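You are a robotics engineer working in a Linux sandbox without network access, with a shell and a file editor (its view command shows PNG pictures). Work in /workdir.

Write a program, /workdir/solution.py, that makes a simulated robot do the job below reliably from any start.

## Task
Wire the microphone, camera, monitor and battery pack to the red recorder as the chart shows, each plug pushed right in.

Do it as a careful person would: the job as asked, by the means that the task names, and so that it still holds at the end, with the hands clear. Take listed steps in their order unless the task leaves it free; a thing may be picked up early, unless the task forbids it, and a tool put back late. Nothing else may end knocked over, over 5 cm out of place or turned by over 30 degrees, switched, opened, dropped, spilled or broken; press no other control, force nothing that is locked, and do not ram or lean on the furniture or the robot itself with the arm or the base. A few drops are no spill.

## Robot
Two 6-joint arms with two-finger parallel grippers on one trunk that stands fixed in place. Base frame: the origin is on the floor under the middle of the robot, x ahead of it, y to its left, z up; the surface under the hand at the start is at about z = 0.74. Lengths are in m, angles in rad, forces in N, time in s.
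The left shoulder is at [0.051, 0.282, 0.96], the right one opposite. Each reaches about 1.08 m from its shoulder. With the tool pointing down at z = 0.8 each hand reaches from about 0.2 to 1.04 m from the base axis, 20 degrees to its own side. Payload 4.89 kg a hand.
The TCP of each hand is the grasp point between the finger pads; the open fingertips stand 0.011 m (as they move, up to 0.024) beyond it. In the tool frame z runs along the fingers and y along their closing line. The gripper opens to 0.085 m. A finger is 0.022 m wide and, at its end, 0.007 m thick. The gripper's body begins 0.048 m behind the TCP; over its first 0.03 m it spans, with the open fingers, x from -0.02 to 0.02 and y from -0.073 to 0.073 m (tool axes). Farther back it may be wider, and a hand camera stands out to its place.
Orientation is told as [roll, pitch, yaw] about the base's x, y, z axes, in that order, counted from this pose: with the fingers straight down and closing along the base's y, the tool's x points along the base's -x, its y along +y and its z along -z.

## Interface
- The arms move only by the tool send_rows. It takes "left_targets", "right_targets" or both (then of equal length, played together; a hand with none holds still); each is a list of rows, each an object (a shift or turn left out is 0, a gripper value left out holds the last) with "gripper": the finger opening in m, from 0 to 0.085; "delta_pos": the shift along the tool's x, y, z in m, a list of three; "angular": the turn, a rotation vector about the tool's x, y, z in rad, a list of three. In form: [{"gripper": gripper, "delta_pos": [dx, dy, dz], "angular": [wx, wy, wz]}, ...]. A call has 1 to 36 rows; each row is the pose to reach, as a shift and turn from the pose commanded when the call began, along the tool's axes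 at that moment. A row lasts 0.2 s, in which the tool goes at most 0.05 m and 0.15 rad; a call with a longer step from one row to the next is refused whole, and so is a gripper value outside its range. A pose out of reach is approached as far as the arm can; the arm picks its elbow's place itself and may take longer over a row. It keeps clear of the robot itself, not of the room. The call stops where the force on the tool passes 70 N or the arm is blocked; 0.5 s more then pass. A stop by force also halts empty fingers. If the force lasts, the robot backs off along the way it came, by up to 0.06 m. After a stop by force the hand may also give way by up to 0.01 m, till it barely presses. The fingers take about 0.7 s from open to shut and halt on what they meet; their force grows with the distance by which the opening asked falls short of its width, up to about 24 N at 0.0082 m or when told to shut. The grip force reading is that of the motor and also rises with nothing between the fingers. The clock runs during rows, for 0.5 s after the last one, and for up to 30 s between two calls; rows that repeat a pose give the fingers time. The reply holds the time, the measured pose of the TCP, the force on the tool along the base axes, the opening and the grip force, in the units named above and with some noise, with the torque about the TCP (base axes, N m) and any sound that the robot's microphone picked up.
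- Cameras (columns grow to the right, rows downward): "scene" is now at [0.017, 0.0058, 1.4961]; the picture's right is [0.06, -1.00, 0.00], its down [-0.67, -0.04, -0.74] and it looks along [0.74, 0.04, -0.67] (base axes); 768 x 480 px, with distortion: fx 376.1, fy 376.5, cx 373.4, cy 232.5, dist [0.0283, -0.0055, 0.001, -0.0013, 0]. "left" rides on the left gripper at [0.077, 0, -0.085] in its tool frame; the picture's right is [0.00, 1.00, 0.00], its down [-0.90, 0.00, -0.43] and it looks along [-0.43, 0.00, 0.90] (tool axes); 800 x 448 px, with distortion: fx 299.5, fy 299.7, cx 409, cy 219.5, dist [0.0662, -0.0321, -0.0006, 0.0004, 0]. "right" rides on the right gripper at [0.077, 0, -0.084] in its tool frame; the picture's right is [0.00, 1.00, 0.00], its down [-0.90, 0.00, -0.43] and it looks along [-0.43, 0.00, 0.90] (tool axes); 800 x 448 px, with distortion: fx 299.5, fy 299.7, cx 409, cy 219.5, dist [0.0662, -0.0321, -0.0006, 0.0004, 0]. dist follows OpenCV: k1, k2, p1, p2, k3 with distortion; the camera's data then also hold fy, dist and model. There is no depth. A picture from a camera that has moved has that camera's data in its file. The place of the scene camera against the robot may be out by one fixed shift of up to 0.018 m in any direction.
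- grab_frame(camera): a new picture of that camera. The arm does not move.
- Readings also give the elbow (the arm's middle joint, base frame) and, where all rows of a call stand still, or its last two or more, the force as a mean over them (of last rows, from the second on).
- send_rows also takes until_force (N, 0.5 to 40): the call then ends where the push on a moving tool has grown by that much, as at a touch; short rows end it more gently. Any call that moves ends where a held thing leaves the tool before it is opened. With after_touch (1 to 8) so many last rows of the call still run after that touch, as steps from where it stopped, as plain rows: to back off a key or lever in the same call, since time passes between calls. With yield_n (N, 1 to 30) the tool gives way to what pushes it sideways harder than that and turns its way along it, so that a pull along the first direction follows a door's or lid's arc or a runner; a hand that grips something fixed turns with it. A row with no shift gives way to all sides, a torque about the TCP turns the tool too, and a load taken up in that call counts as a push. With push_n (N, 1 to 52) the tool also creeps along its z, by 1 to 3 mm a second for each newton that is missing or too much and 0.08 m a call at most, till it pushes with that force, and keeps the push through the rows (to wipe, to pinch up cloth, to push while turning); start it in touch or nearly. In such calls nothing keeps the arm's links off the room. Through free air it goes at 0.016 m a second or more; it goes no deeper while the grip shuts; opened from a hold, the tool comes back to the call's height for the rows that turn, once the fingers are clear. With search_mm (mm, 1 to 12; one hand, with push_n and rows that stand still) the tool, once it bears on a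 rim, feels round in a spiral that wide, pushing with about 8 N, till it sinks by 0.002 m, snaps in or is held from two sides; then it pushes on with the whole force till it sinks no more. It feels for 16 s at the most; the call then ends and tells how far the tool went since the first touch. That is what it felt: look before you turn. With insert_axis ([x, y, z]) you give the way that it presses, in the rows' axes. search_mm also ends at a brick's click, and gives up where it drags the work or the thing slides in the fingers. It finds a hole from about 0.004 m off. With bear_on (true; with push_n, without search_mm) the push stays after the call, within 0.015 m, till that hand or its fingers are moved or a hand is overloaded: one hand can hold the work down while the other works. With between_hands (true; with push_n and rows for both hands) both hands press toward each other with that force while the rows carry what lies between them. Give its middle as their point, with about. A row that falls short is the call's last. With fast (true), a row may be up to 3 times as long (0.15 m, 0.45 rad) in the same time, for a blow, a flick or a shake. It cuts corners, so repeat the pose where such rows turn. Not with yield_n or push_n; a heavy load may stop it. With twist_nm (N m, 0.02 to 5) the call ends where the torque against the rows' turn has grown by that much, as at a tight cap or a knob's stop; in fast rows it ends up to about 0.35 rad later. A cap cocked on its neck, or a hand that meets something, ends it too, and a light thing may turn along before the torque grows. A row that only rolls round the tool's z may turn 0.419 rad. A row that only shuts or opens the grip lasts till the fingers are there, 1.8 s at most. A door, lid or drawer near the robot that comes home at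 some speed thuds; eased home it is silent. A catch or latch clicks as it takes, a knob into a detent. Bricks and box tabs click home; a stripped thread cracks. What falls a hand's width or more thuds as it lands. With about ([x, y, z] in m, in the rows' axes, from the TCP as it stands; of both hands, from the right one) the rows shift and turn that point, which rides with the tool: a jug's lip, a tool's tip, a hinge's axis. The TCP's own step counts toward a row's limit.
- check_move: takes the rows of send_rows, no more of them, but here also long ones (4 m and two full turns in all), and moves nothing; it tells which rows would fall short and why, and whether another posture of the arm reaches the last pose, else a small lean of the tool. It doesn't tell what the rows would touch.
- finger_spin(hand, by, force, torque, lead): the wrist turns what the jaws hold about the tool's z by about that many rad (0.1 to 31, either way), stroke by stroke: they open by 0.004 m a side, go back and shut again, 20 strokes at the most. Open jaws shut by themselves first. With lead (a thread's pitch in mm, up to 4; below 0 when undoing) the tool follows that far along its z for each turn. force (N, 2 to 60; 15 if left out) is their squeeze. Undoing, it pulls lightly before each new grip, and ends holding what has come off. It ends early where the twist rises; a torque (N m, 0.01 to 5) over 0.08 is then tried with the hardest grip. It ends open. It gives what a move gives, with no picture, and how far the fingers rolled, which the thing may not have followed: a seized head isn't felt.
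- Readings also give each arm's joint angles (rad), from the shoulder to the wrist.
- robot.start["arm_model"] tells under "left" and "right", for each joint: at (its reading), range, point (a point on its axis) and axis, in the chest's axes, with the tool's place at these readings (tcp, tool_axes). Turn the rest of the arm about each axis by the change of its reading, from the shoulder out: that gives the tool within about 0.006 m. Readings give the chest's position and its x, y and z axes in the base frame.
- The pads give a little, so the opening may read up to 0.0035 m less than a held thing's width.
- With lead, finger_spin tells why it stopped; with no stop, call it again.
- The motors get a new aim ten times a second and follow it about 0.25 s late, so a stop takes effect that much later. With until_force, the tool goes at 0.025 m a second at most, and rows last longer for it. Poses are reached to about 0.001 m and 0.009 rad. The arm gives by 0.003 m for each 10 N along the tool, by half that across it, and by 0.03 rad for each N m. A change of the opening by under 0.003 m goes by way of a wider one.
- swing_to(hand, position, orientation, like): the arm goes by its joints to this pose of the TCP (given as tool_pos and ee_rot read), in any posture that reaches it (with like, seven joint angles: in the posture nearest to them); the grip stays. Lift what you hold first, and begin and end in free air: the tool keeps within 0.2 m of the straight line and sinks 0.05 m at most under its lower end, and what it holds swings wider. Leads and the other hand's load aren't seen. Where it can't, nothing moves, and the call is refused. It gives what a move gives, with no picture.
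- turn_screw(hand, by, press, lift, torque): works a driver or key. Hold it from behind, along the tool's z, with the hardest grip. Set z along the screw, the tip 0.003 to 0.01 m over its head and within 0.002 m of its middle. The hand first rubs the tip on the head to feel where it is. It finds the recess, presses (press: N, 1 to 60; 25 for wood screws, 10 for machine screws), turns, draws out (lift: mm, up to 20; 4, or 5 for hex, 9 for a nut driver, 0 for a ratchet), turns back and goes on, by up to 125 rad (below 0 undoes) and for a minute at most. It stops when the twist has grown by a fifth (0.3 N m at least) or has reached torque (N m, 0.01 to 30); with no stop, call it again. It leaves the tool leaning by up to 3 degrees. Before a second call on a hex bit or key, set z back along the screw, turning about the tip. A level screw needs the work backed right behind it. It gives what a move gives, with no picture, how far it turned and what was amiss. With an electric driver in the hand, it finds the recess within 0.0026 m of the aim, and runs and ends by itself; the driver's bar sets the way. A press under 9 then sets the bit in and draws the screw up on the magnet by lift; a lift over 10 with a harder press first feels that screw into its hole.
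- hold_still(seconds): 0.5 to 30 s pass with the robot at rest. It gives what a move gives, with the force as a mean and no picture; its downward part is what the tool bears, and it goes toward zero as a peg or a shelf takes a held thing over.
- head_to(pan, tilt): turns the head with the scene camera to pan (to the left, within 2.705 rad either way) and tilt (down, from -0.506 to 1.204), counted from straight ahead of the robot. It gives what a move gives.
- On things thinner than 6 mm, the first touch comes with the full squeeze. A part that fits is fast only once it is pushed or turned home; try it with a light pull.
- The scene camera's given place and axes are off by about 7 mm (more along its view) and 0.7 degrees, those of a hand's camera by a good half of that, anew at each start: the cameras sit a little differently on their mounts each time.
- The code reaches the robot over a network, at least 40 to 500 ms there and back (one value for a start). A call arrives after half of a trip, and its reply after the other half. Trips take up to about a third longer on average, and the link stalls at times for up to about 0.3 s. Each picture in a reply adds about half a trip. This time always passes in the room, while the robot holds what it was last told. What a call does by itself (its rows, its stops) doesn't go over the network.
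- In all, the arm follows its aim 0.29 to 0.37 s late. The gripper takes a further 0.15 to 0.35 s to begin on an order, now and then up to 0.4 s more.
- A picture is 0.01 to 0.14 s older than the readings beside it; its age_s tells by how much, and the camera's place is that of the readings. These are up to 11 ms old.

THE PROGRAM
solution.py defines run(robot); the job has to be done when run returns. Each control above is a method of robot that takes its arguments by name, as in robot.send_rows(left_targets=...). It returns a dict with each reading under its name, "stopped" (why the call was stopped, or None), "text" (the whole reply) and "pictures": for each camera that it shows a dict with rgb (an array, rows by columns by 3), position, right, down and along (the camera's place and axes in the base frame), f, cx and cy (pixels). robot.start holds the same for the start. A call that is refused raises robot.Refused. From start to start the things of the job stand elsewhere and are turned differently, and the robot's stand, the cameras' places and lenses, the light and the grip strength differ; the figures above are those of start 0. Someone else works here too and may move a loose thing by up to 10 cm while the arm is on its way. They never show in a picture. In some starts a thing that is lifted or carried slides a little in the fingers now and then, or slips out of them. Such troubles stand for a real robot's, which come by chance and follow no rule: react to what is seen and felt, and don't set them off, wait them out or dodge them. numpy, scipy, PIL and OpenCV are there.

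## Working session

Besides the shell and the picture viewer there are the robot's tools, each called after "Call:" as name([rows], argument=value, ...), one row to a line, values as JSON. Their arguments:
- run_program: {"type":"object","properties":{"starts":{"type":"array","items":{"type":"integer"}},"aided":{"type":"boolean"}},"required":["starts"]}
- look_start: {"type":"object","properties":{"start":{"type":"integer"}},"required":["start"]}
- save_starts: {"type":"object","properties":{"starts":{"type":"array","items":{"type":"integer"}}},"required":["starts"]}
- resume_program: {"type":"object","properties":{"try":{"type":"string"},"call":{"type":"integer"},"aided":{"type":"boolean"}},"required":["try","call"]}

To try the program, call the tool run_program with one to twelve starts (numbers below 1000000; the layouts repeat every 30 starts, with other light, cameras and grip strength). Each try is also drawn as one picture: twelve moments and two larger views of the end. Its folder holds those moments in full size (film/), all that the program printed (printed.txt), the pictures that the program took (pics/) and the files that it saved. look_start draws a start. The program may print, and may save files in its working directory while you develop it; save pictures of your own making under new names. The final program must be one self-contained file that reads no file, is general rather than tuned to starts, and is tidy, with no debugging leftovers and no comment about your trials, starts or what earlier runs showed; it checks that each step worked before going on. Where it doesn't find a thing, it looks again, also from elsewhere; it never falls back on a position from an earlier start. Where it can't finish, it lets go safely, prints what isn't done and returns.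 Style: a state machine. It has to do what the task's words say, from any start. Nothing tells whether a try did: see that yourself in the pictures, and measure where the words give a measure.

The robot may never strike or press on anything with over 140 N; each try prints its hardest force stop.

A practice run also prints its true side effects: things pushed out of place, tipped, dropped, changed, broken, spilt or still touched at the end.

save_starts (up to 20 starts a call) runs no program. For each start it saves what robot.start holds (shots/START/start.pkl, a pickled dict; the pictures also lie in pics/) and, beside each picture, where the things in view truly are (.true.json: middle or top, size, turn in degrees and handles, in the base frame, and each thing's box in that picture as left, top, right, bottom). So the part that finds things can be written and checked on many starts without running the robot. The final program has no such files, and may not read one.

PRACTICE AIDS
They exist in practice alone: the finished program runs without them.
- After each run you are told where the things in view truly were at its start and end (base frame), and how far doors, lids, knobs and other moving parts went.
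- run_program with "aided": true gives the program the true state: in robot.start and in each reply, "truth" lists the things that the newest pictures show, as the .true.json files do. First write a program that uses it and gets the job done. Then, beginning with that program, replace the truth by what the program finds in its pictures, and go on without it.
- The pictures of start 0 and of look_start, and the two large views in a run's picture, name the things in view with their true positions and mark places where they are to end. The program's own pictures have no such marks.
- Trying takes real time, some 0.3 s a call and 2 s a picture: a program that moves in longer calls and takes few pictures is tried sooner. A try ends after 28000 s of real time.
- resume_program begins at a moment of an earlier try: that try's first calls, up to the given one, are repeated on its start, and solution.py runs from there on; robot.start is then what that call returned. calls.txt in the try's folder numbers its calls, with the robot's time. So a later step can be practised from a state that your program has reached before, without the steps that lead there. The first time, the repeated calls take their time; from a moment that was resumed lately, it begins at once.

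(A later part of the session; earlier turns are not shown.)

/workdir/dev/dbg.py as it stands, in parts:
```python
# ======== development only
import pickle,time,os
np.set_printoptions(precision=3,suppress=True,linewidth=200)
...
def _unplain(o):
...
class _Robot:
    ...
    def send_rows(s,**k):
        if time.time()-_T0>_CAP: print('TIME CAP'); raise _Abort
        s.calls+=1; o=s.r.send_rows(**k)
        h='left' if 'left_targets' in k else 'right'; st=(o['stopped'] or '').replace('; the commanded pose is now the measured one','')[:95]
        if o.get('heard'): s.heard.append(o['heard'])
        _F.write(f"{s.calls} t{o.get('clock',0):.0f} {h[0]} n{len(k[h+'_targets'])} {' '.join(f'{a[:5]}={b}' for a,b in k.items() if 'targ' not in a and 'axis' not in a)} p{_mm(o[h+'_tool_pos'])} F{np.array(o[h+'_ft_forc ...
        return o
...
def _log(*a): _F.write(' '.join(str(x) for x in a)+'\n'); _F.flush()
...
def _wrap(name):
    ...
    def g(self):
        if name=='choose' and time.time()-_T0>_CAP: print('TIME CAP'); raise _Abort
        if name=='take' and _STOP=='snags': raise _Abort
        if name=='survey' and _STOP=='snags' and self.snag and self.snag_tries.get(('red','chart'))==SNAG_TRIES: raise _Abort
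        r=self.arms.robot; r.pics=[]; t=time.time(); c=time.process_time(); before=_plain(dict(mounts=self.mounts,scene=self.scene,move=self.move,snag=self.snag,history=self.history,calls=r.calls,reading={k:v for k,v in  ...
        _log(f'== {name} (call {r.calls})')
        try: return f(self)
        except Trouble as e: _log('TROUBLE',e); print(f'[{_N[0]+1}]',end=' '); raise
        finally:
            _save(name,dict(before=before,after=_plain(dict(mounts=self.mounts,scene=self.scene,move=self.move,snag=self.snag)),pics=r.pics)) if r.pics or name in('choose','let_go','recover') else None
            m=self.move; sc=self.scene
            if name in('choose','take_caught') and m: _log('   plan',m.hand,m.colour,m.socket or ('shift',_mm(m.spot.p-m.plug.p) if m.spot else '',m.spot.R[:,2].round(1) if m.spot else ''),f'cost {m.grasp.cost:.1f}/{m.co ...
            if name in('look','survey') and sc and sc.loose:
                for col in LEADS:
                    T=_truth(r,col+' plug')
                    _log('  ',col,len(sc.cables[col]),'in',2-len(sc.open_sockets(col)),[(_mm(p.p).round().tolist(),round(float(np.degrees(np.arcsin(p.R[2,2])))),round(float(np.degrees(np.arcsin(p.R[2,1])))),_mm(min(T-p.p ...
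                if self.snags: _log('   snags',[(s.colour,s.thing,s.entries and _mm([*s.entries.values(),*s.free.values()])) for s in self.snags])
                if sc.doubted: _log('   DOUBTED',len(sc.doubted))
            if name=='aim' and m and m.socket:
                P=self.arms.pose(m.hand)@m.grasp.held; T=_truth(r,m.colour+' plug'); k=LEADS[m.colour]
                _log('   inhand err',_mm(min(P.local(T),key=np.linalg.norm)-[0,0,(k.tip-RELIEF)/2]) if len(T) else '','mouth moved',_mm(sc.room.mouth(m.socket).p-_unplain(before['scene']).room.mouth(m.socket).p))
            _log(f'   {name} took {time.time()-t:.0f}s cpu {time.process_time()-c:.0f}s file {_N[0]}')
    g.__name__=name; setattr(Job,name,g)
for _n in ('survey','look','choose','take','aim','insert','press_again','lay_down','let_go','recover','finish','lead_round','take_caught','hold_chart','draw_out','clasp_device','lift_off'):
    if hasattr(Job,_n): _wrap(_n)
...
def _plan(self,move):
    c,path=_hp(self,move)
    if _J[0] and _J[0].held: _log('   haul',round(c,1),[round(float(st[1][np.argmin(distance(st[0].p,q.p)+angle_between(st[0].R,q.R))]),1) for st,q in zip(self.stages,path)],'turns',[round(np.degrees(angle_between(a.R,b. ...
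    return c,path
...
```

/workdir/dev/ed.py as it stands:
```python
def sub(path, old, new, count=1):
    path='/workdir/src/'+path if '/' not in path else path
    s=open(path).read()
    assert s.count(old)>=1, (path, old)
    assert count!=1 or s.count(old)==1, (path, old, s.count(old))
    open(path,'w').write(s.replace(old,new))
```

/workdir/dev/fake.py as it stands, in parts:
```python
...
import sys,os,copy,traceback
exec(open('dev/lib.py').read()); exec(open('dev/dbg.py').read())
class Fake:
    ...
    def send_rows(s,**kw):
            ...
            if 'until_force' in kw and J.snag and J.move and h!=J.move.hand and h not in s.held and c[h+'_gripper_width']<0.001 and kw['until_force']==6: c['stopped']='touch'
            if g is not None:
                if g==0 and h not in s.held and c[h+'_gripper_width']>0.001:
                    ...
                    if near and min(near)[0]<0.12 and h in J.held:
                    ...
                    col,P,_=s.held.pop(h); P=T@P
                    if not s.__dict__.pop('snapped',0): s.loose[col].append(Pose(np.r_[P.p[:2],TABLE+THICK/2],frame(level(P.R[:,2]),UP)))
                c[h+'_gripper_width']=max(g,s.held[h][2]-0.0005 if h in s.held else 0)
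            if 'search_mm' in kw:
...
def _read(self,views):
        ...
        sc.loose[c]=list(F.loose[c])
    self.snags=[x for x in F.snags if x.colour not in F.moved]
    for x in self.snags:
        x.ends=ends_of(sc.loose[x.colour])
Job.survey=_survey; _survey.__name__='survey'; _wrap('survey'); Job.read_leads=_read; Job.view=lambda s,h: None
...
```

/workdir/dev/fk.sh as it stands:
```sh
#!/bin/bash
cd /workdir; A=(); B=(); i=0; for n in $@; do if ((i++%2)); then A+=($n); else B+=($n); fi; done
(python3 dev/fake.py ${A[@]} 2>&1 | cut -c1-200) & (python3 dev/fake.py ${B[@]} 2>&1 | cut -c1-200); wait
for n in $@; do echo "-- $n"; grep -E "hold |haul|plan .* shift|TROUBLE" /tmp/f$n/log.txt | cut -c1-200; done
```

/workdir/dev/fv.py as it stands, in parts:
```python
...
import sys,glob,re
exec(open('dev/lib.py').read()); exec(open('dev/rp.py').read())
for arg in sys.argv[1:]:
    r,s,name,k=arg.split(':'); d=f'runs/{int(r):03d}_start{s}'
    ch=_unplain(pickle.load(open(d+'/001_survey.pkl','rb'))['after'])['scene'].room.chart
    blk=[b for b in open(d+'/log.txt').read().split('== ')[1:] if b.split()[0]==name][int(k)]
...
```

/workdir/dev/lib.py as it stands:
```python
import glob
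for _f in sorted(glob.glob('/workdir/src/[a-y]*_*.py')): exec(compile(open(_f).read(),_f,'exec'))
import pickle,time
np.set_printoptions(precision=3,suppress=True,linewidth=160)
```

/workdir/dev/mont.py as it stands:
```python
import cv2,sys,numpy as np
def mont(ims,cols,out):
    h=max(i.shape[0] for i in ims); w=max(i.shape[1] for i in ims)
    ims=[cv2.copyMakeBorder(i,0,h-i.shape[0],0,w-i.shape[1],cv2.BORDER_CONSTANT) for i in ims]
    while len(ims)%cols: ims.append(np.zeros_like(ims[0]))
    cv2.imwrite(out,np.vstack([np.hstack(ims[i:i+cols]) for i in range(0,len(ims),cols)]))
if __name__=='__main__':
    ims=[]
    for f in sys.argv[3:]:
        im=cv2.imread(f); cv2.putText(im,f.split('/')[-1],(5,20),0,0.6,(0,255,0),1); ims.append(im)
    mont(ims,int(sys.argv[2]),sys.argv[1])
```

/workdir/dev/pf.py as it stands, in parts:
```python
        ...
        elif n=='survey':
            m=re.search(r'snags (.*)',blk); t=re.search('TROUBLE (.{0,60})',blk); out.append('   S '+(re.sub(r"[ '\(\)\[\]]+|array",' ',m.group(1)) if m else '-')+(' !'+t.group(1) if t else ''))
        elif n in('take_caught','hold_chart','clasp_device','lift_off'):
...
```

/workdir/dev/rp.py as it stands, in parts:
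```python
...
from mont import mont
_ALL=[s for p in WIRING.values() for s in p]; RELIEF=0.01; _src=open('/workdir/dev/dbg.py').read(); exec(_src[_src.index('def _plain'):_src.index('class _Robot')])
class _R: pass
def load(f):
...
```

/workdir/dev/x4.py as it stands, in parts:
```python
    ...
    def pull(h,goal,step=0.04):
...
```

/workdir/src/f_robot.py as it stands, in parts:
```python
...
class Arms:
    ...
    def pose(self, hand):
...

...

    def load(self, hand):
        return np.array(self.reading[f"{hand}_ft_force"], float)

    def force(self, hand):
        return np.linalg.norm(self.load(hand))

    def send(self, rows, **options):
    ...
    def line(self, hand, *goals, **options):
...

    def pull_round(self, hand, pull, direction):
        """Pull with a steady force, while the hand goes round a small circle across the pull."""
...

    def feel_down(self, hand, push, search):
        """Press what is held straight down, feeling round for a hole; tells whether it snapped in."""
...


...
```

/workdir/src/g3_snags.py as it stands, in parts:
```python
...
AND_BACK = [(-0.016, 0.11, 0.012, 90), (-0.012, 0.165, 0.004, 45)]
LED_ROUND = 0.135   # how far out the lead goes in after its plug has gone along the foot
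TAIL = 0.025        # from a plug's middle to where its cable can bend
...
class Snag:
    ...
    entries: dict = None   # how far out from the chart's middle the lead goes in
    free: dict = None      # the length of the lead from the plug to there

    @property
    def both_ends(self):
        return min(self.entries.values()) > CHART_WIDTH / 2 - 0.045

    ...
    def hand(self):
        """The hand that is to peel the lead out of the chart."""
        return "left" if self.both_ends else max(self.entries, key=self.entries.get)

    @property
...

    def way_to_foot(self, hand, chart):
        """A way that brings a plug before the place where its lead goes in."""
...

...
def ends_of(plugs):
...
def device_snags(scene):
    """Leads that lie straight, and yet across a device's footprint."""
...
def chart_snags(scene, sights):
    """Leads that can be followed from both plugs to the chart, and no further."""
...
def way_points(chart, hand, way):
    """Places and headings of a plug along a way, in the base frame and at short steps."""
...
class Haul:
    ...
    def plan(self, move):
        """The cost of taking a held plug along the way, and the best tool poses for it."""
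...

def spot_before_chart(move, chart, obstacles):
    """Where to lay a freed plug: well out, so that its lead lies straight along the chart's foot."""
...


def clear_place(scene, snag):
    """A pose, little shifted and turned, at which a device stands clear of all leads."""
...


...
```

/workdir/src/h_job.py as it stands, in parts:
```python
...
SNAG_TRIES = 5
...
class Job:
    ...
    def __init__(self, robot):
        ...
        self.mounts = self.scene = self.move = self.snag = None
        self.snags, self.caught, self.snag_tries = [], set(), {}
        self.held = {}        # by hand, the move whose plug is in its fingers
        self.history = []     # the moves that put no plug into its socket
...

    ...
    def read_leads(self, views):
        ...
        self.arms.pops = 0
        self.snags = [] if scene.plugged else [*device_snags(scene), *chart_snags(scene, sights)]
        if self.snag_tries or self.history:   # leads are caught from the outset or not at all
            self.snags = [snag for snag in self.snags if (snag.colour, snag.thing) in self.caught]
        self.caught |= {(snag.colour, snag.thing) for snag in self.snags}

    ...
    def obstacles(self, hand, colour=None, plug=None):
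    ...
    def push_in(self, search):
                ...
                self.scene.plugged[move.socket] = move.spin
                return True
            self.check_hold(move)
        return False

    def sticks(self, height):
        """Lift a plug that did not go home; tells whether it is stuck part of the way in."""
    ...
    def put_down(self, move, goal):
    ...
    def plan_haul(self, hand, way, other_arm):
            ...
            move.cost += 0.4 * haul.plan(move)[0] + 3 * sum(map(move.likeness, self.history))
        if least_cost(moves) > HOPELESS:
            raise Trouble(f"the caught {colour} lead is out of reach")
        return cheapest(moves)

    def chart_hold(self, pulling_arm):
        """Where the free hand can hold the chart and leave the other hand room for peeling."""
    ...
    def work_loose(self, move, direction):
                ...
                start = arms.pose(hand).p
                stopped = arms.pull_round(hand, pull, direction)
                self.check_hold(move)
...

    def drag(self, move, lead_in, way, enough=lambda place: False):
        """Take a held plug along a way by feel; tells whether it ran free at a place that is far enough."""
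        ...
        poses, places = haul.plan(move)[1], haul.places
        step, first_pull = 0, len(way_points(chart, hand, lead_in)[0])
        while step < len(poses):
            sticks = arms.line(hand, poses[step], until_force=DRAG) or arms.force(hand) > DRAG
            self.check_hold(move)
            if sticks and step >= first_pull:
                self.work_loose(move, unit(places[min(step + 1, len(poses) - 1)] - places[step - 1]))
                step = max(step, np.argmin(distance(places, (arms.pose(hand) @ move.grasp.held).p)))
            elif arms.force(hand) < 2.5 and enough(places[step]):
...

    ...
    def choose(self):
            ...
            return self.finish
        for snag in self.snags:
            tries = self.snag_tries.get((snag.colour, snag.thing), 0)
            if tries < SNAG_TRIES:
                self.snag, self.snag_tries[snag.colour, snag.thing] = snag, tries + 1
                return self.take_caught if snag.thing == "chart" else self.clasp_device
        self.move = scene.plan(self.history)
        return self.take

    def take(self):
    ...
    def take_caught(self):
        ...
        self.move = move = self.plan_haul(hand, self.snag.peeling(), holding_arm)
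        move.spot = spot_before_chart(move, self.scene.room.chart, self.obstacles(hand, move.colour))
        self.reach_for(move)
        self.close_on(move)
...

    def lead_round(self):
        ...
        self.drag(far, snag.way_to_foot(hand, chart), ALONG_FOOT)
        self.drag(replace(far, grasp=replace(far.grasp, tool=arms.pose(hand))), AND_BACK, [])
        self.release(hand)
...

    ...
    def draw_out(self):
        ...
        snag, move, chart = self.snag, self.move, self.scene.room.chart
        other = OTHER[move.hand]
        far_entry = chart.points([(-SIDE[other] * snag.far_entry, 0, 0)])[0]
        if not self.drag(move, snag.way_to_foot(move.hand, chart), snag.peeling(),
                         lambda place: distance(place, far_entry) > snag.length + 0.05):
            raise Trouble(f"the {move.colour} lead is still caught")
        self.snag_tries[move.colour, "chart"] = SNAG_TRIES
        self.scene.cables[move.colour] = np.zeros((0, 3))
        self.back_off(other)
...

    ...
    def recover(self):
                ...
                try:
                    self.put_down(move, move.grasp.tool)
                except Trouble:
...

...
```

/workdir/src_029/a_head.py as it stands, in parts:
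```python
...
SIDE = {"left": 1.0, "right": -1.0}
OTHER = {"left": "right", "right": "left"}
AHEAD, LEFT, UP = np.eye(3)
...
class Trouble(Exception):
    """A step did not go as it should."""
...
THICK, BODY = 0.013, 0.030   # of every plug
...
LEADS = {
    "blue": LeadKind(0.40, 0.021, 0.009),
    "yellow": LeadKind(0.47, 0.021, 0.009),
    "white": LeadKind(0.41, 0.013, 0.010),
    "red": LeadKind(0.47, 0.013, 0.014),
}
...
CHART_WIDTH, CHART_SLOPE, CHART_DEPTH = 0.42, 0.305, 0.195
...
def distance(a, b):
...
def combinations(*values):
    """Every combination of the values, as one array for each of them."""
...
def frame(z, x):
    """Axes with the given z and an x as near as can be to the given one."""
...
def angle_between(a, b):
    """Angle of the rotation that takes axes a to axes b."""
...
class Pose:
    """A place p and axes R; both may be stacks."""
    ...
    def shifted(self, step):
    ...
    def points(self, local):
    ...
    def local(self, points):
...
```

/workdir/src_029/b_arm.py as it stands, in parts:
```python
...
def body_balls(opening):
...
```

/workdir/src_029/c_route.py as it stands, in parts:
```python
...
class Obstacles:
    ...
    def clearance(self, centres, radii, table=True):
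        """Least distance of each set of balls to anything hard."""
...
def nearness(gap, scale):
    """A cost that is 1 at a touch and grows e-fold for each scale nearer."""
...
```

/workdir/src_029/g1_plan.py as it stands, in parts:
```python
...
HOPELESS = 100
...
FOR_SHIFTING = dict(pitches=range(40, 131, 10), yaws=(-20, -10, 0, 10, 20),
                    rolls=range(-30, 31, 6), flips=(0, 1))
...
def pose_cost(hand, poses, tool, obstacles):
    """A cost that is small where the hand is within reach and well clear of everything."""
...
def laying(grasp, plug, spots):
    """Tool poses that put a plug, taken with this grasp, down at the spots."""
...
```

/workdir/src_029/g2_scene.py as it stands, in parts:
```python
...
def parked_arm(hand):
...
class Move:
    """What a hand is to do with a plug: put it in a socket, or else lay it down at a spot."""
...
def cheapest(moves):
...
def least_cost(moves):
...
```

```bash
cd /workdir; cat > dev/pg.py <<'EOF'
# haul steps in chart axes, compact: RUN START...
import sys,glob,re
exec(open('dev/lib.py').read()); exec(open('dev/rp.py').read())
r=int(sys.argv[1])
for s in sys.argv[2:]:
    d=f'runs/{r:03d}_start{s}'; ch=_unplain(pickle.load(open(d+'/001_survey.pkl','rb'))['after'])['scene'].room.chart; print('#',s,int(s)%30)
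    for blk in open(d+'/log.txt').read().split('== ')[1:]:
        n=blk.split()[0]; t=re.search('TROUBLE (.{0,70})',blk)
        if n=='survey':
            m=re.search(r'snags (.*)',blk); print('  S',re.sub(r"[ '\(\)\[\]]+|array",' ',m.group(1)) if m else '-')
        if n in('lead_round','draw_out'):
            out=[]
            for m in re.finditer(r'^\d+ t\d+ (\w) n\d+ (\S*) p\[([^\]]*)\] F\[([^\]]*)\] o(\d+) T(\S+) w0\.0(\d+)(.*)',blk,re.M):
                p=ch.local(np.array(m[3].split(),float)/1000)*1000; F=np.linalg.norm(np.array(m[4].split(),float))
                if m[2]=='until=7' or 'push' in m[2]: out.append(f"{'P'+m[2][6:] if 'push' in m[2] else ''}({abs(p[0]):.0f},{-p[1]:.0f}){F:.0f}/{m[5]}{'!' if 'stop' in m[8] else ''}")
            print(' ',n[:4],' '.join(out),'w',m[7] if out else '',t.group(1) if t else '')
        elif t: print(' ',n,t.group(1))
EOF
python3 dev/pg.py 33 189 191 197 201 199 206 193 182
```

```text
# 189 9
  S  red , chart ,   210. , 210. , 45.7, 47.8 
  lead (247,13)1/2 (240,25)1/3 (222,39)2/3 (215,40)2/4 (196,41)6/6 (181,41)5/6! P12(171,41)7/8 P12(151,41)4/5 (129,39)11/10 P12(111,39)2/4 P12(89,39)5/4 (62,38)7/7 P12(44,38)6/5 P12(42,30)6/6 P15(42,30)6/6 P18(42,30)6/6 P22(42,30)6/7 P26(41,31)7/5 P26(40,31)8/6 w 131 the red lead is stuck fast
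  S  red , chart ,   210. , 210. , 24. , 58.8 
  lead (216,6)1/1 (200,20)1/1 (191,24)2/1 (175,26)1/1 (145,25)1/1 (114,28)1/1 (81,31)1/0 (50,35)2/0 (91,35)1/1 (125,27)0/0 (156,17)1/1 w 131 
# 191 11
  S  red , chart ,   210. , 210. , 47.8, 46.4 
  lead (239,15)1/1 (235,29)1/2 (219,42)4/3 (211,47)3/4 (194,46)5/4 (163,45)7/7 P12(135,44)3/2 (107,43)7/6 (78,42)9/8 P12(72,32)4/3 P12(71,32)4/4 P15(70,32)5/4 P18(69,32)4/4 P22(68,33)4/4 P26(67,33)5/3 P26(65,33)3/5 w 134 the red lead is stuck fast
  S  red , chart ,   210. , 62.1, 32.7, 30. 
  draw (262,26)1/4! (245,44)5/8 (230,50)4/11 (210,47)2/2! P12(171,54)3/3 (162,67)5/9 (145,82)6/10 (137,91)5/8 (129,99)6/9 (117,114)1/0! w 000 the red plug is not in the fingers
  S -
# 197 17
  S  red , chart ,   210. , 210. , 55.8, 41.5 
  lead (242,12)0/1 (240,29)1/1 (222,39)1/1 (210,43)1/1 (190,42)3/2 (179,41)4/4! P12(164,40)7/6 P12(159,30)5/6 P15(159,30)5/5 P18(158,30)5/5 P22(157,30)5/6 P26(156,31)6/5 P26(155,31)4/5 w 133 the red lead is stuck fast
  S  red , chart ,   210. , 210. , 29.1, 48. 
  lead (226,18)1/3 (220,35)1/3 (206,44)1/2 (194,49)1/4 (175,51)0/3 (144,48)6/6 (110,54)1/3 (80,51)1/4 (51,50)1/2 (97,50)1/3 (131,46)2/4 (162,44)1/3 w 273 
  draw (258,1)1/2! (258,10)2/3! (254,17)1/3! (250,24)1/2! (234,29)1/1! P12(201,32)7/10 (193,47)6/9 (181,51)11/13 w 133 
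# 201 21
  S  red , chart ,   210. , 210. , 45.1, 50.3 
  lead (252,7)1/2 (244,22)3/3 (228,35)3/3 (214,40)4/4 (194,41)5/3 (158,39)3/3 (130,40)5/4 (98,39)7/7 P12(73,39)4/4 P12(50,39)3/3 (109,42)1/1 (146,36)2/1 (183,30)1/1 w 229 
  draw (249,3)6/7 (244,19)7/11 (228,33)5/11 (214,37)4/11 (191,42)3/5! P12(176,47)9/12 P12(166,51)8/13 (164,55)1/1! P12(143,71)4/5 (139,79)4/4 (126,89)5/6 (106,114)4/8 (89,137)6/9 (67,161)5/8 (51,183)6/8 (33,206)5/8 (19,226)9/9 P12(11,239)7/6 P12(5,252)7/6 (1,278)9/11 P12(1,287)8/9 P12(1,297)7/7 P12(2,309)7/7 (2,330)9/11 P12(2,338)8/10 P12(2,347)8/9 P12(2,384)1/3 (1,409)1/4 w 000 
# 199 19
  S  red , chart ,   210. , 210. , 46.1, 49.1 
  lead (247,5)1/1 (239,22)1/1 (222,34)2/2 (211,39)1/1 (191,42)5/4 (178,41)1/1! P12(142,39)1/1 (128,39)3/3 (97,39)4/3 (67,39)5/4 (113,40)1/1 (147,37)1/1 (182,30)3/1 w 227 
  draw (244,3)6/16 (240,20)8/13 (228,30)0/14 (214,33)1/15 (184,41)2/15 (173,48)2/4! P12(161,56)9/13 P12(140,71)6/8 (125,87)5/7 (106,113)1/3 (89,136)1/4 (68,157)1/3 (50,181)0/3 (33,202)1/3 (18,226)1/4 (7,250)5/4 (5,262)3/5! P12(3,277)5/6 P12(2,292)6/8 (1,301)1/0! P12(0,337)3/4 (2,354)9/12 P12(2,372)0/3 P12(2,426)1/4 (1,457)1/3 w 000 
# 206 26
  S  red , chart ,   210. , 210. , 51.5, 43.3 
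  lead  w  the red plug is not where it was seen
  S  red , chart ,   -21.9, 210. , 282.3, 43.3 
  draw (241,14)1/10 (231,31)1/8 (218,41)1/9 (206,44)3/9 (174,49)4/11 (166,56)4/13 (151,67)6/17 (133,79)3/14 (120,91)5/14 (99,116)4/14 (86,133)6/17 (61,157)6/17 (43,179)6/16 (21,201)0/9 (4,223)1/9 (7,247)1/8 (10,270)1/9 w 002 
# 193 13
  S  red , chart ,   -67. , 210. , 327.9, 45.5 
  draw (259,8)2/10 (247,24)4/12 (236,34)3/8! (220,42)3/9 (183,50)3/9 (166,60)3/11 (150,70)4/11 (140,83)5/10 (126,95)5/10 (109,119)1/5 (88,144)1/5 (66,165)1/4 (50,188)1/4 (33,212)1/4 (19,233)1/4 w 000 
# 182 2
  S  red , chart ,   156. , 210. , 101.4, 47.2 
  draw (250,1)3/16 (244,17)6/13 (228,31)7/16 (215,35)8/17 (204,38)1/1! P12(167,52)2/3 (151,66)4/7 (141,77)4/6 (125,90)5/7 (107,114)4/7 (88,138)5/8 (69,160)4/6 (50,182)6/8 (34,205)7/8 P12(25,219)2/4 P12(12,239)1/3 (7,253)7/7 (1,279)8/9 P12(1,309)1/1 (2,332)1/1 (3,358)1/1 (3,383)1/2 (2,408)1/1 (3,434)1/2 w 000 
```

```bash
cd /workdir; sed -n '/== lead_round/,/TROUBLE/p' runs/033_start197/log.txt | cut -c1-170 | sed -n '14,30p'; sed -n '/== lead_round/,/TROUBLE/p' runs/033_start191/log.txt | cut -c1-170 | sed -n '20,34p'; grep -n -i "70\|force on the tool passed\|past" runs/033_start199/log.txt | grep stopped | grep -v "as was asked" | cut -c1-260; tail -5 runs/033_start197/calls.txt | cut -c1-300
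```

```text
   haul 21.3 [0.1, 0.0, 0.1, 0.2, 0.1, 0.5, 0.2, 0.5, 0.3] turns [7, 15, 21, 20, 10, 21, 3, 10, 3]
   haul 26.8 [0.8, 0.1, 0.0, 0.0, 0.0, 0.1, 0.1, 0.1, 0.1] turns [33, 18, 14, 15, 11, 11, 3, 3, 3]
   haul 25.4 [0.2, 0.1, 0.1, 0.1, 0.1, 0.1, 0.2, 0.5, 0.3] turns [17, 15, 21, 14, 23, 10, 10, 10, 3]
   haul 25.6 [0.2, 0.1, 0.1, 0.1, 0.1, 0.1, 0.2, 0.5, 0.3] turns [20, 15, 21, 14, 23, 10, 10, 10, 3]
   haul 7.3 [0.2, 0.0, 0.0, 0.0, 0.0, 0.0, 0.0, 0.0, 0.0] turns [24, 28, 14, 20, 29, 27, 10, 13, 2]
   haul 21.3 [0.1, 0.0, 0.1, 0.2, 0.1, 0.5, 0.2, 0.5, 0.3] turns [9, 15, 21, 20, 10, 21, 3, 10, 3]
   haul 6.2 [0.4, 0.0, 0.0, 0.0, 0.0, 0.0, 0.0, 0.1, 0.0] turns [24, 28, 29, 14, 29, 19, 19, 2, 10]
   haul 4.2 [0.1, 0.0, 0.0, 0.0, 0.0, 0.0, 0.0, 0.1, 0.0] turns [11, 14, 14, 14, 29, 19, 19, 2, 10]
   haul 20.3 [0.1, 0.0, 0.1, 0.1, 0.1, 0.5, 0.2, 0.5, 0.3] turns [21, 15, 21, 14, 20, 21, 3, 10, 3]
   haul 5.6 [0.3, 0.0, 0.0, 0.0, 0.0, 0.0, 0.0, 0.1, 0.0] turns [28, 15, 29, 14, 29, 19, 19, 2, 10]
   haul 19.9 [0.1, 0.0, 0.1, 0.1, 0.1, 0.5, 0.2, 0.5, 0.3] turns [7, 15, 21, 14, 20, 21, 3, 10, 3]
   haul 20.0 [0.1, 0.0, 0.1, 0.1, 0.1, 0.5, 0.2, 0.5, 0.3] turns [14, 15, 21, 14, 20, 21, 3, 10, 3]
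   haul 21.9 [0.2, 0.0, 0.1, 0.2, 0.1, 0.5, 0.2, 0.5, 0.3] turns [21, 16, 21, 20, 10, 21, 3, 10, 3]
   haul 4.6 [0.2, 0.0, 0.0, 0.0, 0.0, 0.0, 0.0, 0.1, 0.0] turns [14, 14, 29, 14, 29, 19, 19, 2, 10]
   haul 7.4 [0.1, 0.0, 0.0, 0.0, 0.0, 0.0, 0.0, 0.0, 0.0] turns [25, 26, 14, 20, 29, 27, 10, 13, 2]
   haul 22.7 [0.1, 0.0, 0.1, 0.2, 0.1, 0.5, 0.2, 0.5, 0.3] turns [33, 15, 21, 20, 10, 21, 3, 10, 3]
   haul 6.3 [0.1, 0.0, 0.0, 0.0, 0.0, 0.0, 0.0, 0.0, 0.0] turns [18, 13, 14, 20, 29, 27, 10, 13, 2]
   haul 6.8 [0.9, 0.1, 0.0, 0.0, 0.4, 0.0, 0.0, 0.0, 0.0] turns [12, 16, 16, 14, 41, 18, 18, 2, 2]
   haul 50.7 [0.3, 0.8, 0.0, 0.0, 0.6, 0.0, 0.0, 0.2, 0.2] turns [18, 25, 14, 14, 32, 31, 10, 10, 3]
   haul 25.1 [1.0, 0.2, 0.0, 0.0, 0.1, 0.0, 0.0, 0.2, 0.2] turns [14, 15, 14, 14, 23, 20, 10, 10, 3]
   haul 26.7 [1.0, 0.2, 0.0, 0.0, 0.1, 0.0, 0.0, 0.2, 0.2] turns [21, 15, 14, 14, 23, 20, 10, 10, 3]
   haul 6.6 [0.9, 0.1, 0.1, 0.0, 0.0, 0.0, 0.0, 0.0, 0.0] turns [26, 16, 14, 14, 28, 13, 13, 10, 2]
   haul 5.8 [0.9, 0.1, 0.0, 0.0, 0.0, 0.0, 0.0, 0.0, 0.0] turns [23, 16, 16, 14, 33, 18, 13, 2, 2]
   haul 9.2 [0.4, 0.1, 0.0, 0.0, 0.4, 0.0, 0.0, 0.1, 0.2] turns [28, 19, 14, 20, 41, 18, 19, 2, 10]
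   haul 10.5 [1.3, 0.1, 0.0, 0.0, 0.4, 0.0, 0.0, 0.1, 0.2] turns [26, 29, 14, 20, 41, 18, 19, 2, 10]
   haul 8.3 [1.3, 0.3, 0.0, 0.0, 0.4, 0.0, 0.0, 0.0, 0.0] turns [23, 30, 14, 14, 41, 18, 18, 2, 2]
   haul 19.9 [0.4, 0.3, 0.0, 0.0, 0.4, 0.1, 0.1, 0.1, 0.2] turns [27, 14, 12, 20, 48, 27, 10, 12, 10]
   haul 27.4 [0.3, 0.1, 0.0, 0.0, 0.1, 0.0, 0.0, 0.2, 0.2] turns [29, 28, 14, 20, 23, 20, 10, 10, 3]
   haul 20.7 [0.3, 0.3, 0.0, 0.0, 0.4, 0.1, 0.1, 0.1, 0.2] turns [24, 29, 12, 20, 48, 27, 10, 12, 10]
   haul 30.3 [0.4, 0.8, 0.0, 0.0, 0.4, 0.1, 0.0, 0.2, 0.2] turns [24, 13, 14, 20, 48, 27, 19, 10, 3]
   haul 8.2 [1.3, 0.3, 0.0, 0.0, 0.4, 0.0, 0.0, 0.0, 0.0] turns [21, 30, 14, 14, 41, 18, 18, 2, 2]
   haul 26.0 [0.7, 0.2, 0.0, 0.0, 0.1, 0.0, 0.0, 0.2, 0.2] turns [21, 30, 14, 14, 23, 20, 10, 10, 3]
160:77 t162 l n2 until=7 p[644.3 -63.8 862. ] F[ 0.7 -0.4 -0.4] o0 T0.05 w0.0135  stopped in row 2 (right hand): the force on the tool passed its limit at 70 N (the readings are 
140 263.6 s send_rows
141 265.5 s send_rows
142 269.5 s send_rows
143 271.1 s send_rows
144 272.5 s send_rows
```

```bash
cd /workdir; python3 - <<'EOF'
exec(open('/workdir/dev/ed.py').read())
sub('/workdir/dev/dbg.py',"if _J[0] and _J[0].held: _log('   haul'","if sys._getframe(1).f_code.co_name=='drag': _log('   haul'")
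sub('/workdir/dev/dbg.py',"import pickle,time,os","import pickle,time,os,sys")
EOF
for s in 197 191; do sed -n '/== lead_round/,/TROUBLE/p' runs/033_start$s/log.txt | grep -v haul | cut -c1-130 | sed -n '13,25p'; echo; done; grep -v haul runs/033_start199/log.txt | sed -n '/^73 /,/^81 /p' | cut -c1-200
```

```text
43 t84 r n4 until=7 p[ 955.9 -287.2  779.7] F[ 0.  -0.9 -0.7] o1 T0.05 w0.0133   
44 t85 r n2 until=7 p[ 951.3 -275.3  780.7] F[-0.4 -0.3 -0.7] o1 T0.09 w0.0133   
45 t87 r n3 until=7 p[ 953.  -255.3  778.3] F[-0.7 -2.7  0.8] o2 T0.09 w0.0133   
46 t89 r n3 until=7 p[ 954.2 -244.2  777.8] F[-0.4 -4.  -0.8] o4 T0.14 w0.0133  stopped in row 3 (right hand): the force on the to
47 t93 r n16 push_=12 p[ 954.7 -228.5  777.8] F[-0.6 -6.6 -1.2] o6 T0.24 w0.0133   
48 t94 r n16 push_=12 p[ 965.1 -224.4  782.6] F[-0.2 -4.5 -0.6] o6 T0.23 w0.0133   
49 t95 r n16 push_=15 p[ 965.1 -224.3  782.6] F[ 0.2 -5.2 -1.1] o5 T0.18 w0.0133   
50 t96 r n16 push_=18 p[ 964.5 -223.3  782.2] F[-0.1 -4.5 -0.3] o5 T0.16 w0.0133   
51 t97 r n16 push_=22 p[ 964.5 -222.4  781.9] F[-0.1 -4.5 -1.3] o6 T0.16 w0.0133   
52 t98 r n16 push_=26 p[ 964.  -221.1  782.8] F[ 0.3 -6.1 -1.7] o5 T0.20 w0.0133   
53 t99 r n16 push_=26 p[ 963.7 -220.2  782.7] F[-1.  -3.6 -1.4] o5 T0.21 w0.0133   
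TROUBLE the red lead is stuck fast
== lead_round (call 101)

51 t91 r n1  p[1073.5 -332.5  769.2] F[0.9 0.4 1.9] o1 T0.06 w0.0172   
52 t92 r n1 until=5 p[1074.4 -332.4  769.4] F[0.5 0.4 1.4] o1 T0.05 w0.0173  stopped in row 1 (right hand): the force on the tool 
53 t93 r n1  p[1074.6 -332.5  770.8] F[-1.1 -0.1  3.9] o0 T0.06 w0.0143   
54 t95 l n1 until=3 p[1042.1  157.8  771.3] F[ 0.5  0.8 -0.3] o1 T0.03 w0.0135  stopped in row 1 (left hand): the force on the too
55 t98 r n4 until=7 p[1037.1 -319.1  771.7] F[1.  0.9 0.5] o1 T0.07 w0.0135   
56 t100 r n3 until=7 p[1023.4 -315.8  776.8] F[ 0.9 -0.4 -1.1] o2 T0.05 w0.0135   
57 t101 r n2 until=7 p[1009.6 -300.   780.4] F[-0.8 -3.4 -2.8] o3 T0.17 w0.0134   
58 t103 r n3 until=7 p[1004.5 -291.8  783. ] F[-1.  -2.5 -2.1] o4 T0.18 w0.0134   
59 t105 r n6 until=7 p[1005.5 -275.1  780.9] F[ 0.6 -4.8 -1.5] o4 T0.19 w0.0134   
60 t107 r n3 until=7 p[1005.8 -243.7  782. ] F[-0.3 -7.1 -1.5] o7 T0.32 w0.0134   
61 t111 r n16 push_=12 p[1005.9 -215.8  782.9] F[-1.5 -2.  -1.6] o2 T0.12 w0.0134   
62 t113 r n3 until=7 p[1006.3 -188.1  781.6] F[-1.2 -6.3 -1.5] o6 T0.21 w0.0134   
63 t115 r n2 until=7 p[1006.6 -159.   782. ] F[-0.5 -9.  -0.8] o8 T0.37 w0.0134   

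73 t151 l n1 until=7 p[695.2 -58.  862.5] F[ 4.5 -0.2 -1.6] o4 T0.06 w0.0127   
74 t153 l n1 until=7 p[683.5 -59.8 863.3] F[ 2.  -0.3 -1.6] o5 T0.06 w0.0127  stopped in row 1 (left hand): the force on the tool changed by as much as was asked; the comman 
75 t157 l n16 push_=12 p[667.8 -62.  863.5] F[ 5.2 -1.1 -0.9] o6 T0.11 w0.0127   
76 t161 l n16 push_=12 p[652.7 -62.2 862.6] F[ 5.8 -1.6 -2.3] o8 T0.11 w0.0127   
77 t162 l n2 until=7 p[644.3 -63.8 862. ] F[ 0.7 -0.4 -0.4] o0 T0.05 w0.0135  stopped in row 2 (right hand): the force on the tool passed its limit at 70 N (the readings are 
78 t166 l n16 push_=12 p[608.  -63.9 861.9] F[2.8 0.8 0.5] o4 T0.14 w0.0135   
79 t168 l n2 until=7 p[591.3 -66.2 860.9] F[ 8.1 -2.4 -2.2] o12 T0.31 w0.0135   
80 t172 l n16 push_=12 p[573.4 -66.3 860.9] F[ 0.3 -0.2  0.3] o3 T0.04 w0.0135   
81 t176 l n16 push_=12 p[518.7 -66.3 860.9] F[0.7 0.  0. ] o4 T0.04 w0.0135   
```

```bash
cd /workdir; python3 - <<'EOF'
exec(open('/workdir/dev/ed.py').read())
s=open('src/f_robot.py').read()
a=s.index('    def pull_round'); b=s.index('    def feel_down')
s=s[:a]+'''    def pull(self, hand, force, direction):
        """Creep along a direction for a few seconds, with no more than this force."""
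        return self.send({hand: [{}] * 14}, push_n=force,
                         insert_axis=(self.pose(hand).R.T @ direction).tolist())

'''+s[b:]
open('src/f_robot.py','w').write(s)
sub('f_robot.py','''    def load(self, hand):
        return np.array(self.reading[f"{hand}_ft_force"], float)

    def force(self, hand):
        return np.linalg.norm(self.load(hand))''','''    def force(self, hand):
        return np.linalg.norm(self.reading[f"{hand}_ft_force"])''')
sub('h_job.py','arms.pull_round(hand, pull, direction)','arms.pull(hand, pull, direction)')

sub('g3_snags.py','''        return "left" if self.both_ends else max(self.entries, key=self.entries.get)
''','''        right, left = self.entries["right"], self.entries["left"]
        return "right" if right > NEAR_CORNER >= left or right > left + 0.1 else "left"
''')
sub('g3_snags.py','return min(self.entries.values()) > CHART_WIDTH / 2 - 0.045','return min(self.entries.values()) > NEAR_CORNER')
sub('g3_snags.py','''LED_ROUND = 0.135   # how''','''NEAR_CORNER = 0.165   # a lead that goes in farther out than this may draw its plug into the fold
LED_ROUND = 0.135   # how''')
sub('g3_snags.py','''    def way_to_foot(self, hand, chart):''','''    def advance(self, hand, gain):
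        self.free[hand] += max(gain, 0)
        self.entries[hand] -= max(gain, 0)

    def way_to_foot(self, hand, chart):''')
sub('g3_snags.py','''    free: dict = None      # the length of the lead from the plug to there
''','''    free: dict = None      # the length of the lead from the plug to there
    tries: int = 0
''')
s=open('src/g3_snags.py').read()
a=s.index('def spot_before_chart'); b=s.index('def clear_place')
s=s[:a]+'''def spot_before_chart(move, chart, obstacles, wanted):
    """Where to lay a freed plug, about so far out along the chart's foot, and the cost of that."""
    out, ahead = combinations(np.arange(0.18, 0.33, 0.01), (-0.012, -0.018, -0.024, -0.03))
    spots = chart @ Pose(np.column_stack([-SIDE[move.hand] * out, ahead, 0 * out + THICK / 2]),
                         frame(-SIDE[move.hand] * AHEAD, UP))
    cost = 40 * np.abs(out - wanted) + 40 * np.abs(ahead + 0.018)
    cost += pose_cost(move.hand, laying(move.grasp, move.plug, spots), body_balls(0.022), obstacles)
    cost += nearness(obstacles.clearance(spots.points([(0, 0, 0), (0, 0, 0.02)]), 0.016, table=False), 0.003)
    return cost.min(), spots.shifted(0)[np.argmin(cost)]


def plan_straightening(scene, colour):
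    """A move that brings a freed lead back into line with the chart's foot, or None."""
    chart, span = scene.room.chart, LEADS[colour].length + 0.04
    if len(scene.loose[colour]) < 2:
        return None
    ends = ends_of(scene.loose[colour])
    astray = {hand: distance(chart.local(plug.p), (-SIDE[hand] * span / 2, -0.018, 0))
              for hand, plug in ends.items()}
    hand = max(astray, key=astray.get)
    if astray[hand] < 0.045:
        return None
    other_arm = parked_arm(OTHER[hand])
    grasps = scene.grasps(hand, colour, ends[hand], other_arm, 80, FOR_SHIFTING)
    moves = [Move(hand, colour, ends[hand], grasps[k], grasps.cost[k]) for k in np.argsort(grasps.cost)[:60:3]]
    wanted = min(span - abs(chart.local(ends[OTHER[hand]].p)[0]), span / 2 + 0.02)
    for move in moves:
        cost, move.spot = spot_before_chart(move, chart, scene.obstacles(other_arm, colour), wanted)
        move.cost += cost + angle_between(move.grasp.tool.R, laying(move.grasp, move.plug, move.spot).R)
    return cheapest(moves) if least_cost(moves) < 40 else None


'''+s[b:]
open('src/g3_snags.py','w').write(s)

sub('h_job.py','''        self.snags = [] if scene.plugged else [*device_snags(scene), *chart_snags(scene, sights)]
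        if self.snag_tries or self.history:   # leads are caught from the outset or not at all
            self.snags = [snag for snag in self.snags if (snag.colour, snag.thing) in self.caught]
        self.caught |= {(snag.colour, snag.thing) for snag in self.snags}''','''        if not self.begun or self.snags:
            self.note_snags([*device_snags(scene), *chart_snags(scene, sights)])

    def note_snags(self, found):
        """Leads are caught from the outset or not at all; one in the chart stays so until it has run free."""
        found = {(snag.colour, snag.thing): snag for snag in found}
        if not self.begun:
            self.snags = found
        for key, snag in list(self.snags.items()):
            if key in found:
                self.snags[key] = replace(found[key], tries=snag.tries)
            elif snag.thing != "chart":
                del self.snags[key]
            elif len(self.scene.loose[snag.colour]) == 2:
                snag.ends = ends_of(self.scene.loose[snag.colour])''')
sub('h_job.py','''        self.snags, self.caught, self.snag_tries = [], set(), {}
''','''        self.snags = {}       # by colour and the thing that holds the lead
        self.untidy = []      # colours of freed leads, once for each plug that may lie astray
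        self.begun = False    # with handling things
''')
sub('h_job.py','''        for snag in self.snags:
            tries = self.snag_tries.get((snag.colour, snag.thing), 0)
            if tries < SNAG_TRIES:
                self.snag, self.snag_tries[snag.colour, snag.thing] = snag, tries + 1
                return self.take_caught if snag.thing == "chart" else self.clasp_device
        self.move = scene.plan(self.history)
        return self.take
''','''        self.begun = True
        self.snags = {key: snag for key, snag in self.snags.items() if snag.tries < SNAG_TRIES}
        if self.snags:
            self.snag = next(iter(self.snags.values()))
            self.snag.tries += 1
            return self.take_caught if self.snag.thing == "chart" else self.clasp_device
        while self.untidy and not self.move:
            self.move = plan_straightening(scene, self.untidy.pop())
        self.move = self.move or scene.plan(self.history)
        return self.take
''')
sub('h_job.py','''        if least_cost(moves) > HOPELESS:
            raise Trouble(f"the caught {colour} lead is out of reach")
        return cheapest(moves)''','''        if least_cost(moves) > HOPELESS:
            raise Trouble(f"the caught {colour} lead is out of reach")
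        move = cheapest(moves)
        _, move.spot = spot_before_chart(move, chart, self.obstacles(hand, colour), 0.265)
        return move''')
sub('h_job.py','''        move.spot = spot_before_chart(move, self.scene.room.chart, self.obstacles(hand, move.colour))
''','')
sub('h_job.py','''        step, first_pull = 0, len(way_points(chart, hand, lead_in)[0])
''','''        step, first_pull, hold = 0, len(way_points(chart, hand, lead_in)[0]), arms.pose(OTHER[hand])
''')
sub('h_job.py','''            if sticks and step >= first_pull:
''','''            if sticks and step >= first_pull:
                arms.line(OTHER[hand], hold)   # a stop lets both hands give way
''')
sub('h_job.py','''                return True
            step += 1
        return False
''','''                return True
            self.snag.advance(hand, -chart.local(places[step])[1] - self.snag.free[hand])
            step += 1
        return False
''')
sub('h_job.py','''        self.drag(replace(far''','''        snag.advance(hand, snag.entries[hand] - LED_ROUND)
        self.drag(replace(far''')
sub('h_job.py','''        other = OTHER[move.hand]
        far_entry = chart.points([(-SIDE[other] * snag.far_entry, 0, 0)])[0]
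''','''        other, length = OTHER[move.hand], snag.length
        far_entry = chart.points([(-SIDE[other] * snag.far_entry, 0, 0)])[0]
''')
sub('h_job.py','> snag.length + 0.05):','> length + 0.05):')
sub('h_job.py','''        self.snag_tries[move.colour, "chart"] = SNAG_TRIES
''','''        del self.snags[move.colour, "chart"]
        self.untidy += [move.colour] * 2
''')
sub('h_job.py','''                    self.put_down(move, move.grasp.tool)''','''                    self.put_down(move, laying(move.grasp, move.plug, move.spot) if self.snag else move.grasp.tool)''')
sub('/workdir/dev/dbg.py',"        if name=='survey' and _STOP=='snags' and self.snag and self.snag_tries.get(('red','chart'))==SNAG_TRIES: raise _Abort\n","")
sub('/workdir/dev/dbg.py',"if name=='take' and _STOP=='snags':","if name=='take' and _STOP=='snags' and self.move.socket:")
sub('/workdir/dev/dbg.py',"for s in self.snags])","for s in self.snags.values()])")
sub('/workdir/dev/dbg.py',"{st} {[v for a,v in o.items() if 'went' in a] or ''}","{st} {[v for a,v in o.items() if 'went' in a] or ''} {o['text'][:300].replace(chr(10),' | ') if 'push_n' in k and 'search_mm' not in k and o.get('clock',0)-_c0<2.2 else ''}")
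sub('/workdir/dev/dbg.py',"s.calls+=1; o=s.r.send_rows(**k)","_c0=_J[0].arms.reading.get('clock',0); s.calls+=1; o=s.r.send_rows(**k)")
sub('/workdir/dev/fake.py',"""    self.snags=[x for x in F.snags if x.colour not in F.moved]
    for x in self.snags:
        x.ends=ends_of(sc.loose[x.colour])""","""    if not self.begun or self.snags: self.note_snags([replace(x,ends=ends_of(sc.loose[x.colour])) for x in F.snags if x.colour not in F.moved])""")
sub('/workdir/dev/fake.py',"s.held[h]; P=T@P" if False else "if not s.__dict__.pop('snapped',0): s.loose[col].append(","if not s.__dict__.pop('snapped',0): s.loose[col].append(")
EOF
sed -n '/def drag/,/def move_both/p' src/h_job.py; dev/fk.sh 9 6 13 26 2>&1 | grep -v haul
```

```text
    def drag(self, move, lead_in, way, enough=lambda place: False):
        """Take a held plug along a way by feel; tells whether it ran free at a place that is far enough."""
        arms, hand, chart = self.arms, move.hand, self.scene.room.chart
        haul = Haul(hand, chart, lead_in + way, self.obstacles(hand, move.colour))
        poses, places = haul.plan(move)[1], haul.places
        step, first_pull, hold = 0, len(way_points(chart, hand, lead_in)[0]), arms.pose(OTHER[hand])
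        while step < len(poses):
            sticks = arms.line(hand, poses[step], until_force=DRAG) or arms.force(hand) > DRAG
            self.check_hold(move)
            if sticks and step >= first_pull:
                arms.line(OTHER[hand], hold)   # a stop lets both hands give way
                self.work_loose(move, unit(places[min(step + 1, len(poses) - 1)] - places[step - 1]))
                step = max(step, np.argmin(distance(places, (arms.pose(hand) @ move.grasp.held).p)))
            elif arms.force(hand) < 2.5 and enough(places[step]):
                return True
            self.snag.advance(hand, -chart.local(places[step])[1] - self.snag.free[hand])
            step += 1
        return False

    def move_both(self, step, opening=None):
--- 9
plugged 0 setbacks 2 calls 95 [] real 17s cpu 17s
sim 255 cpu 17
--- 13
plugged 0 setbacks 1 calls 51 [] real 8s cpu 26s
sim 148 cpu 8
--- 6
plugged 0 setbacks 2 calls 118 [] real 20s cpu 20s
sim 327 cpu 19
--- 26
plugged 0 setbacks 1 calls 82 [] real 16s cpu 35s
sim 212 cpu 16
-- 9
   hold right across -0.0 z [ 0.44  0.37 -0.82]
   hold right across -0.0 z [ 0.44  0.37 -0.82]
-- 6
   hold right across 0.0 z [ 0.44  0.37 -0.82]
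   hold right across 0.0 z [ 0.44  0.37 -0.82]
-- 13
   hold left across 126.0 z [ 0.63 -0.11 -0.77]
   hold left across 126.0 z [ 0.63 -0.11 -0.77]
-- 26
   hold right across 70.0 z [ 0.61  0.35 -0.71]
   hold right across 70.0 z [ 0.61  0.35 -0.71]
```

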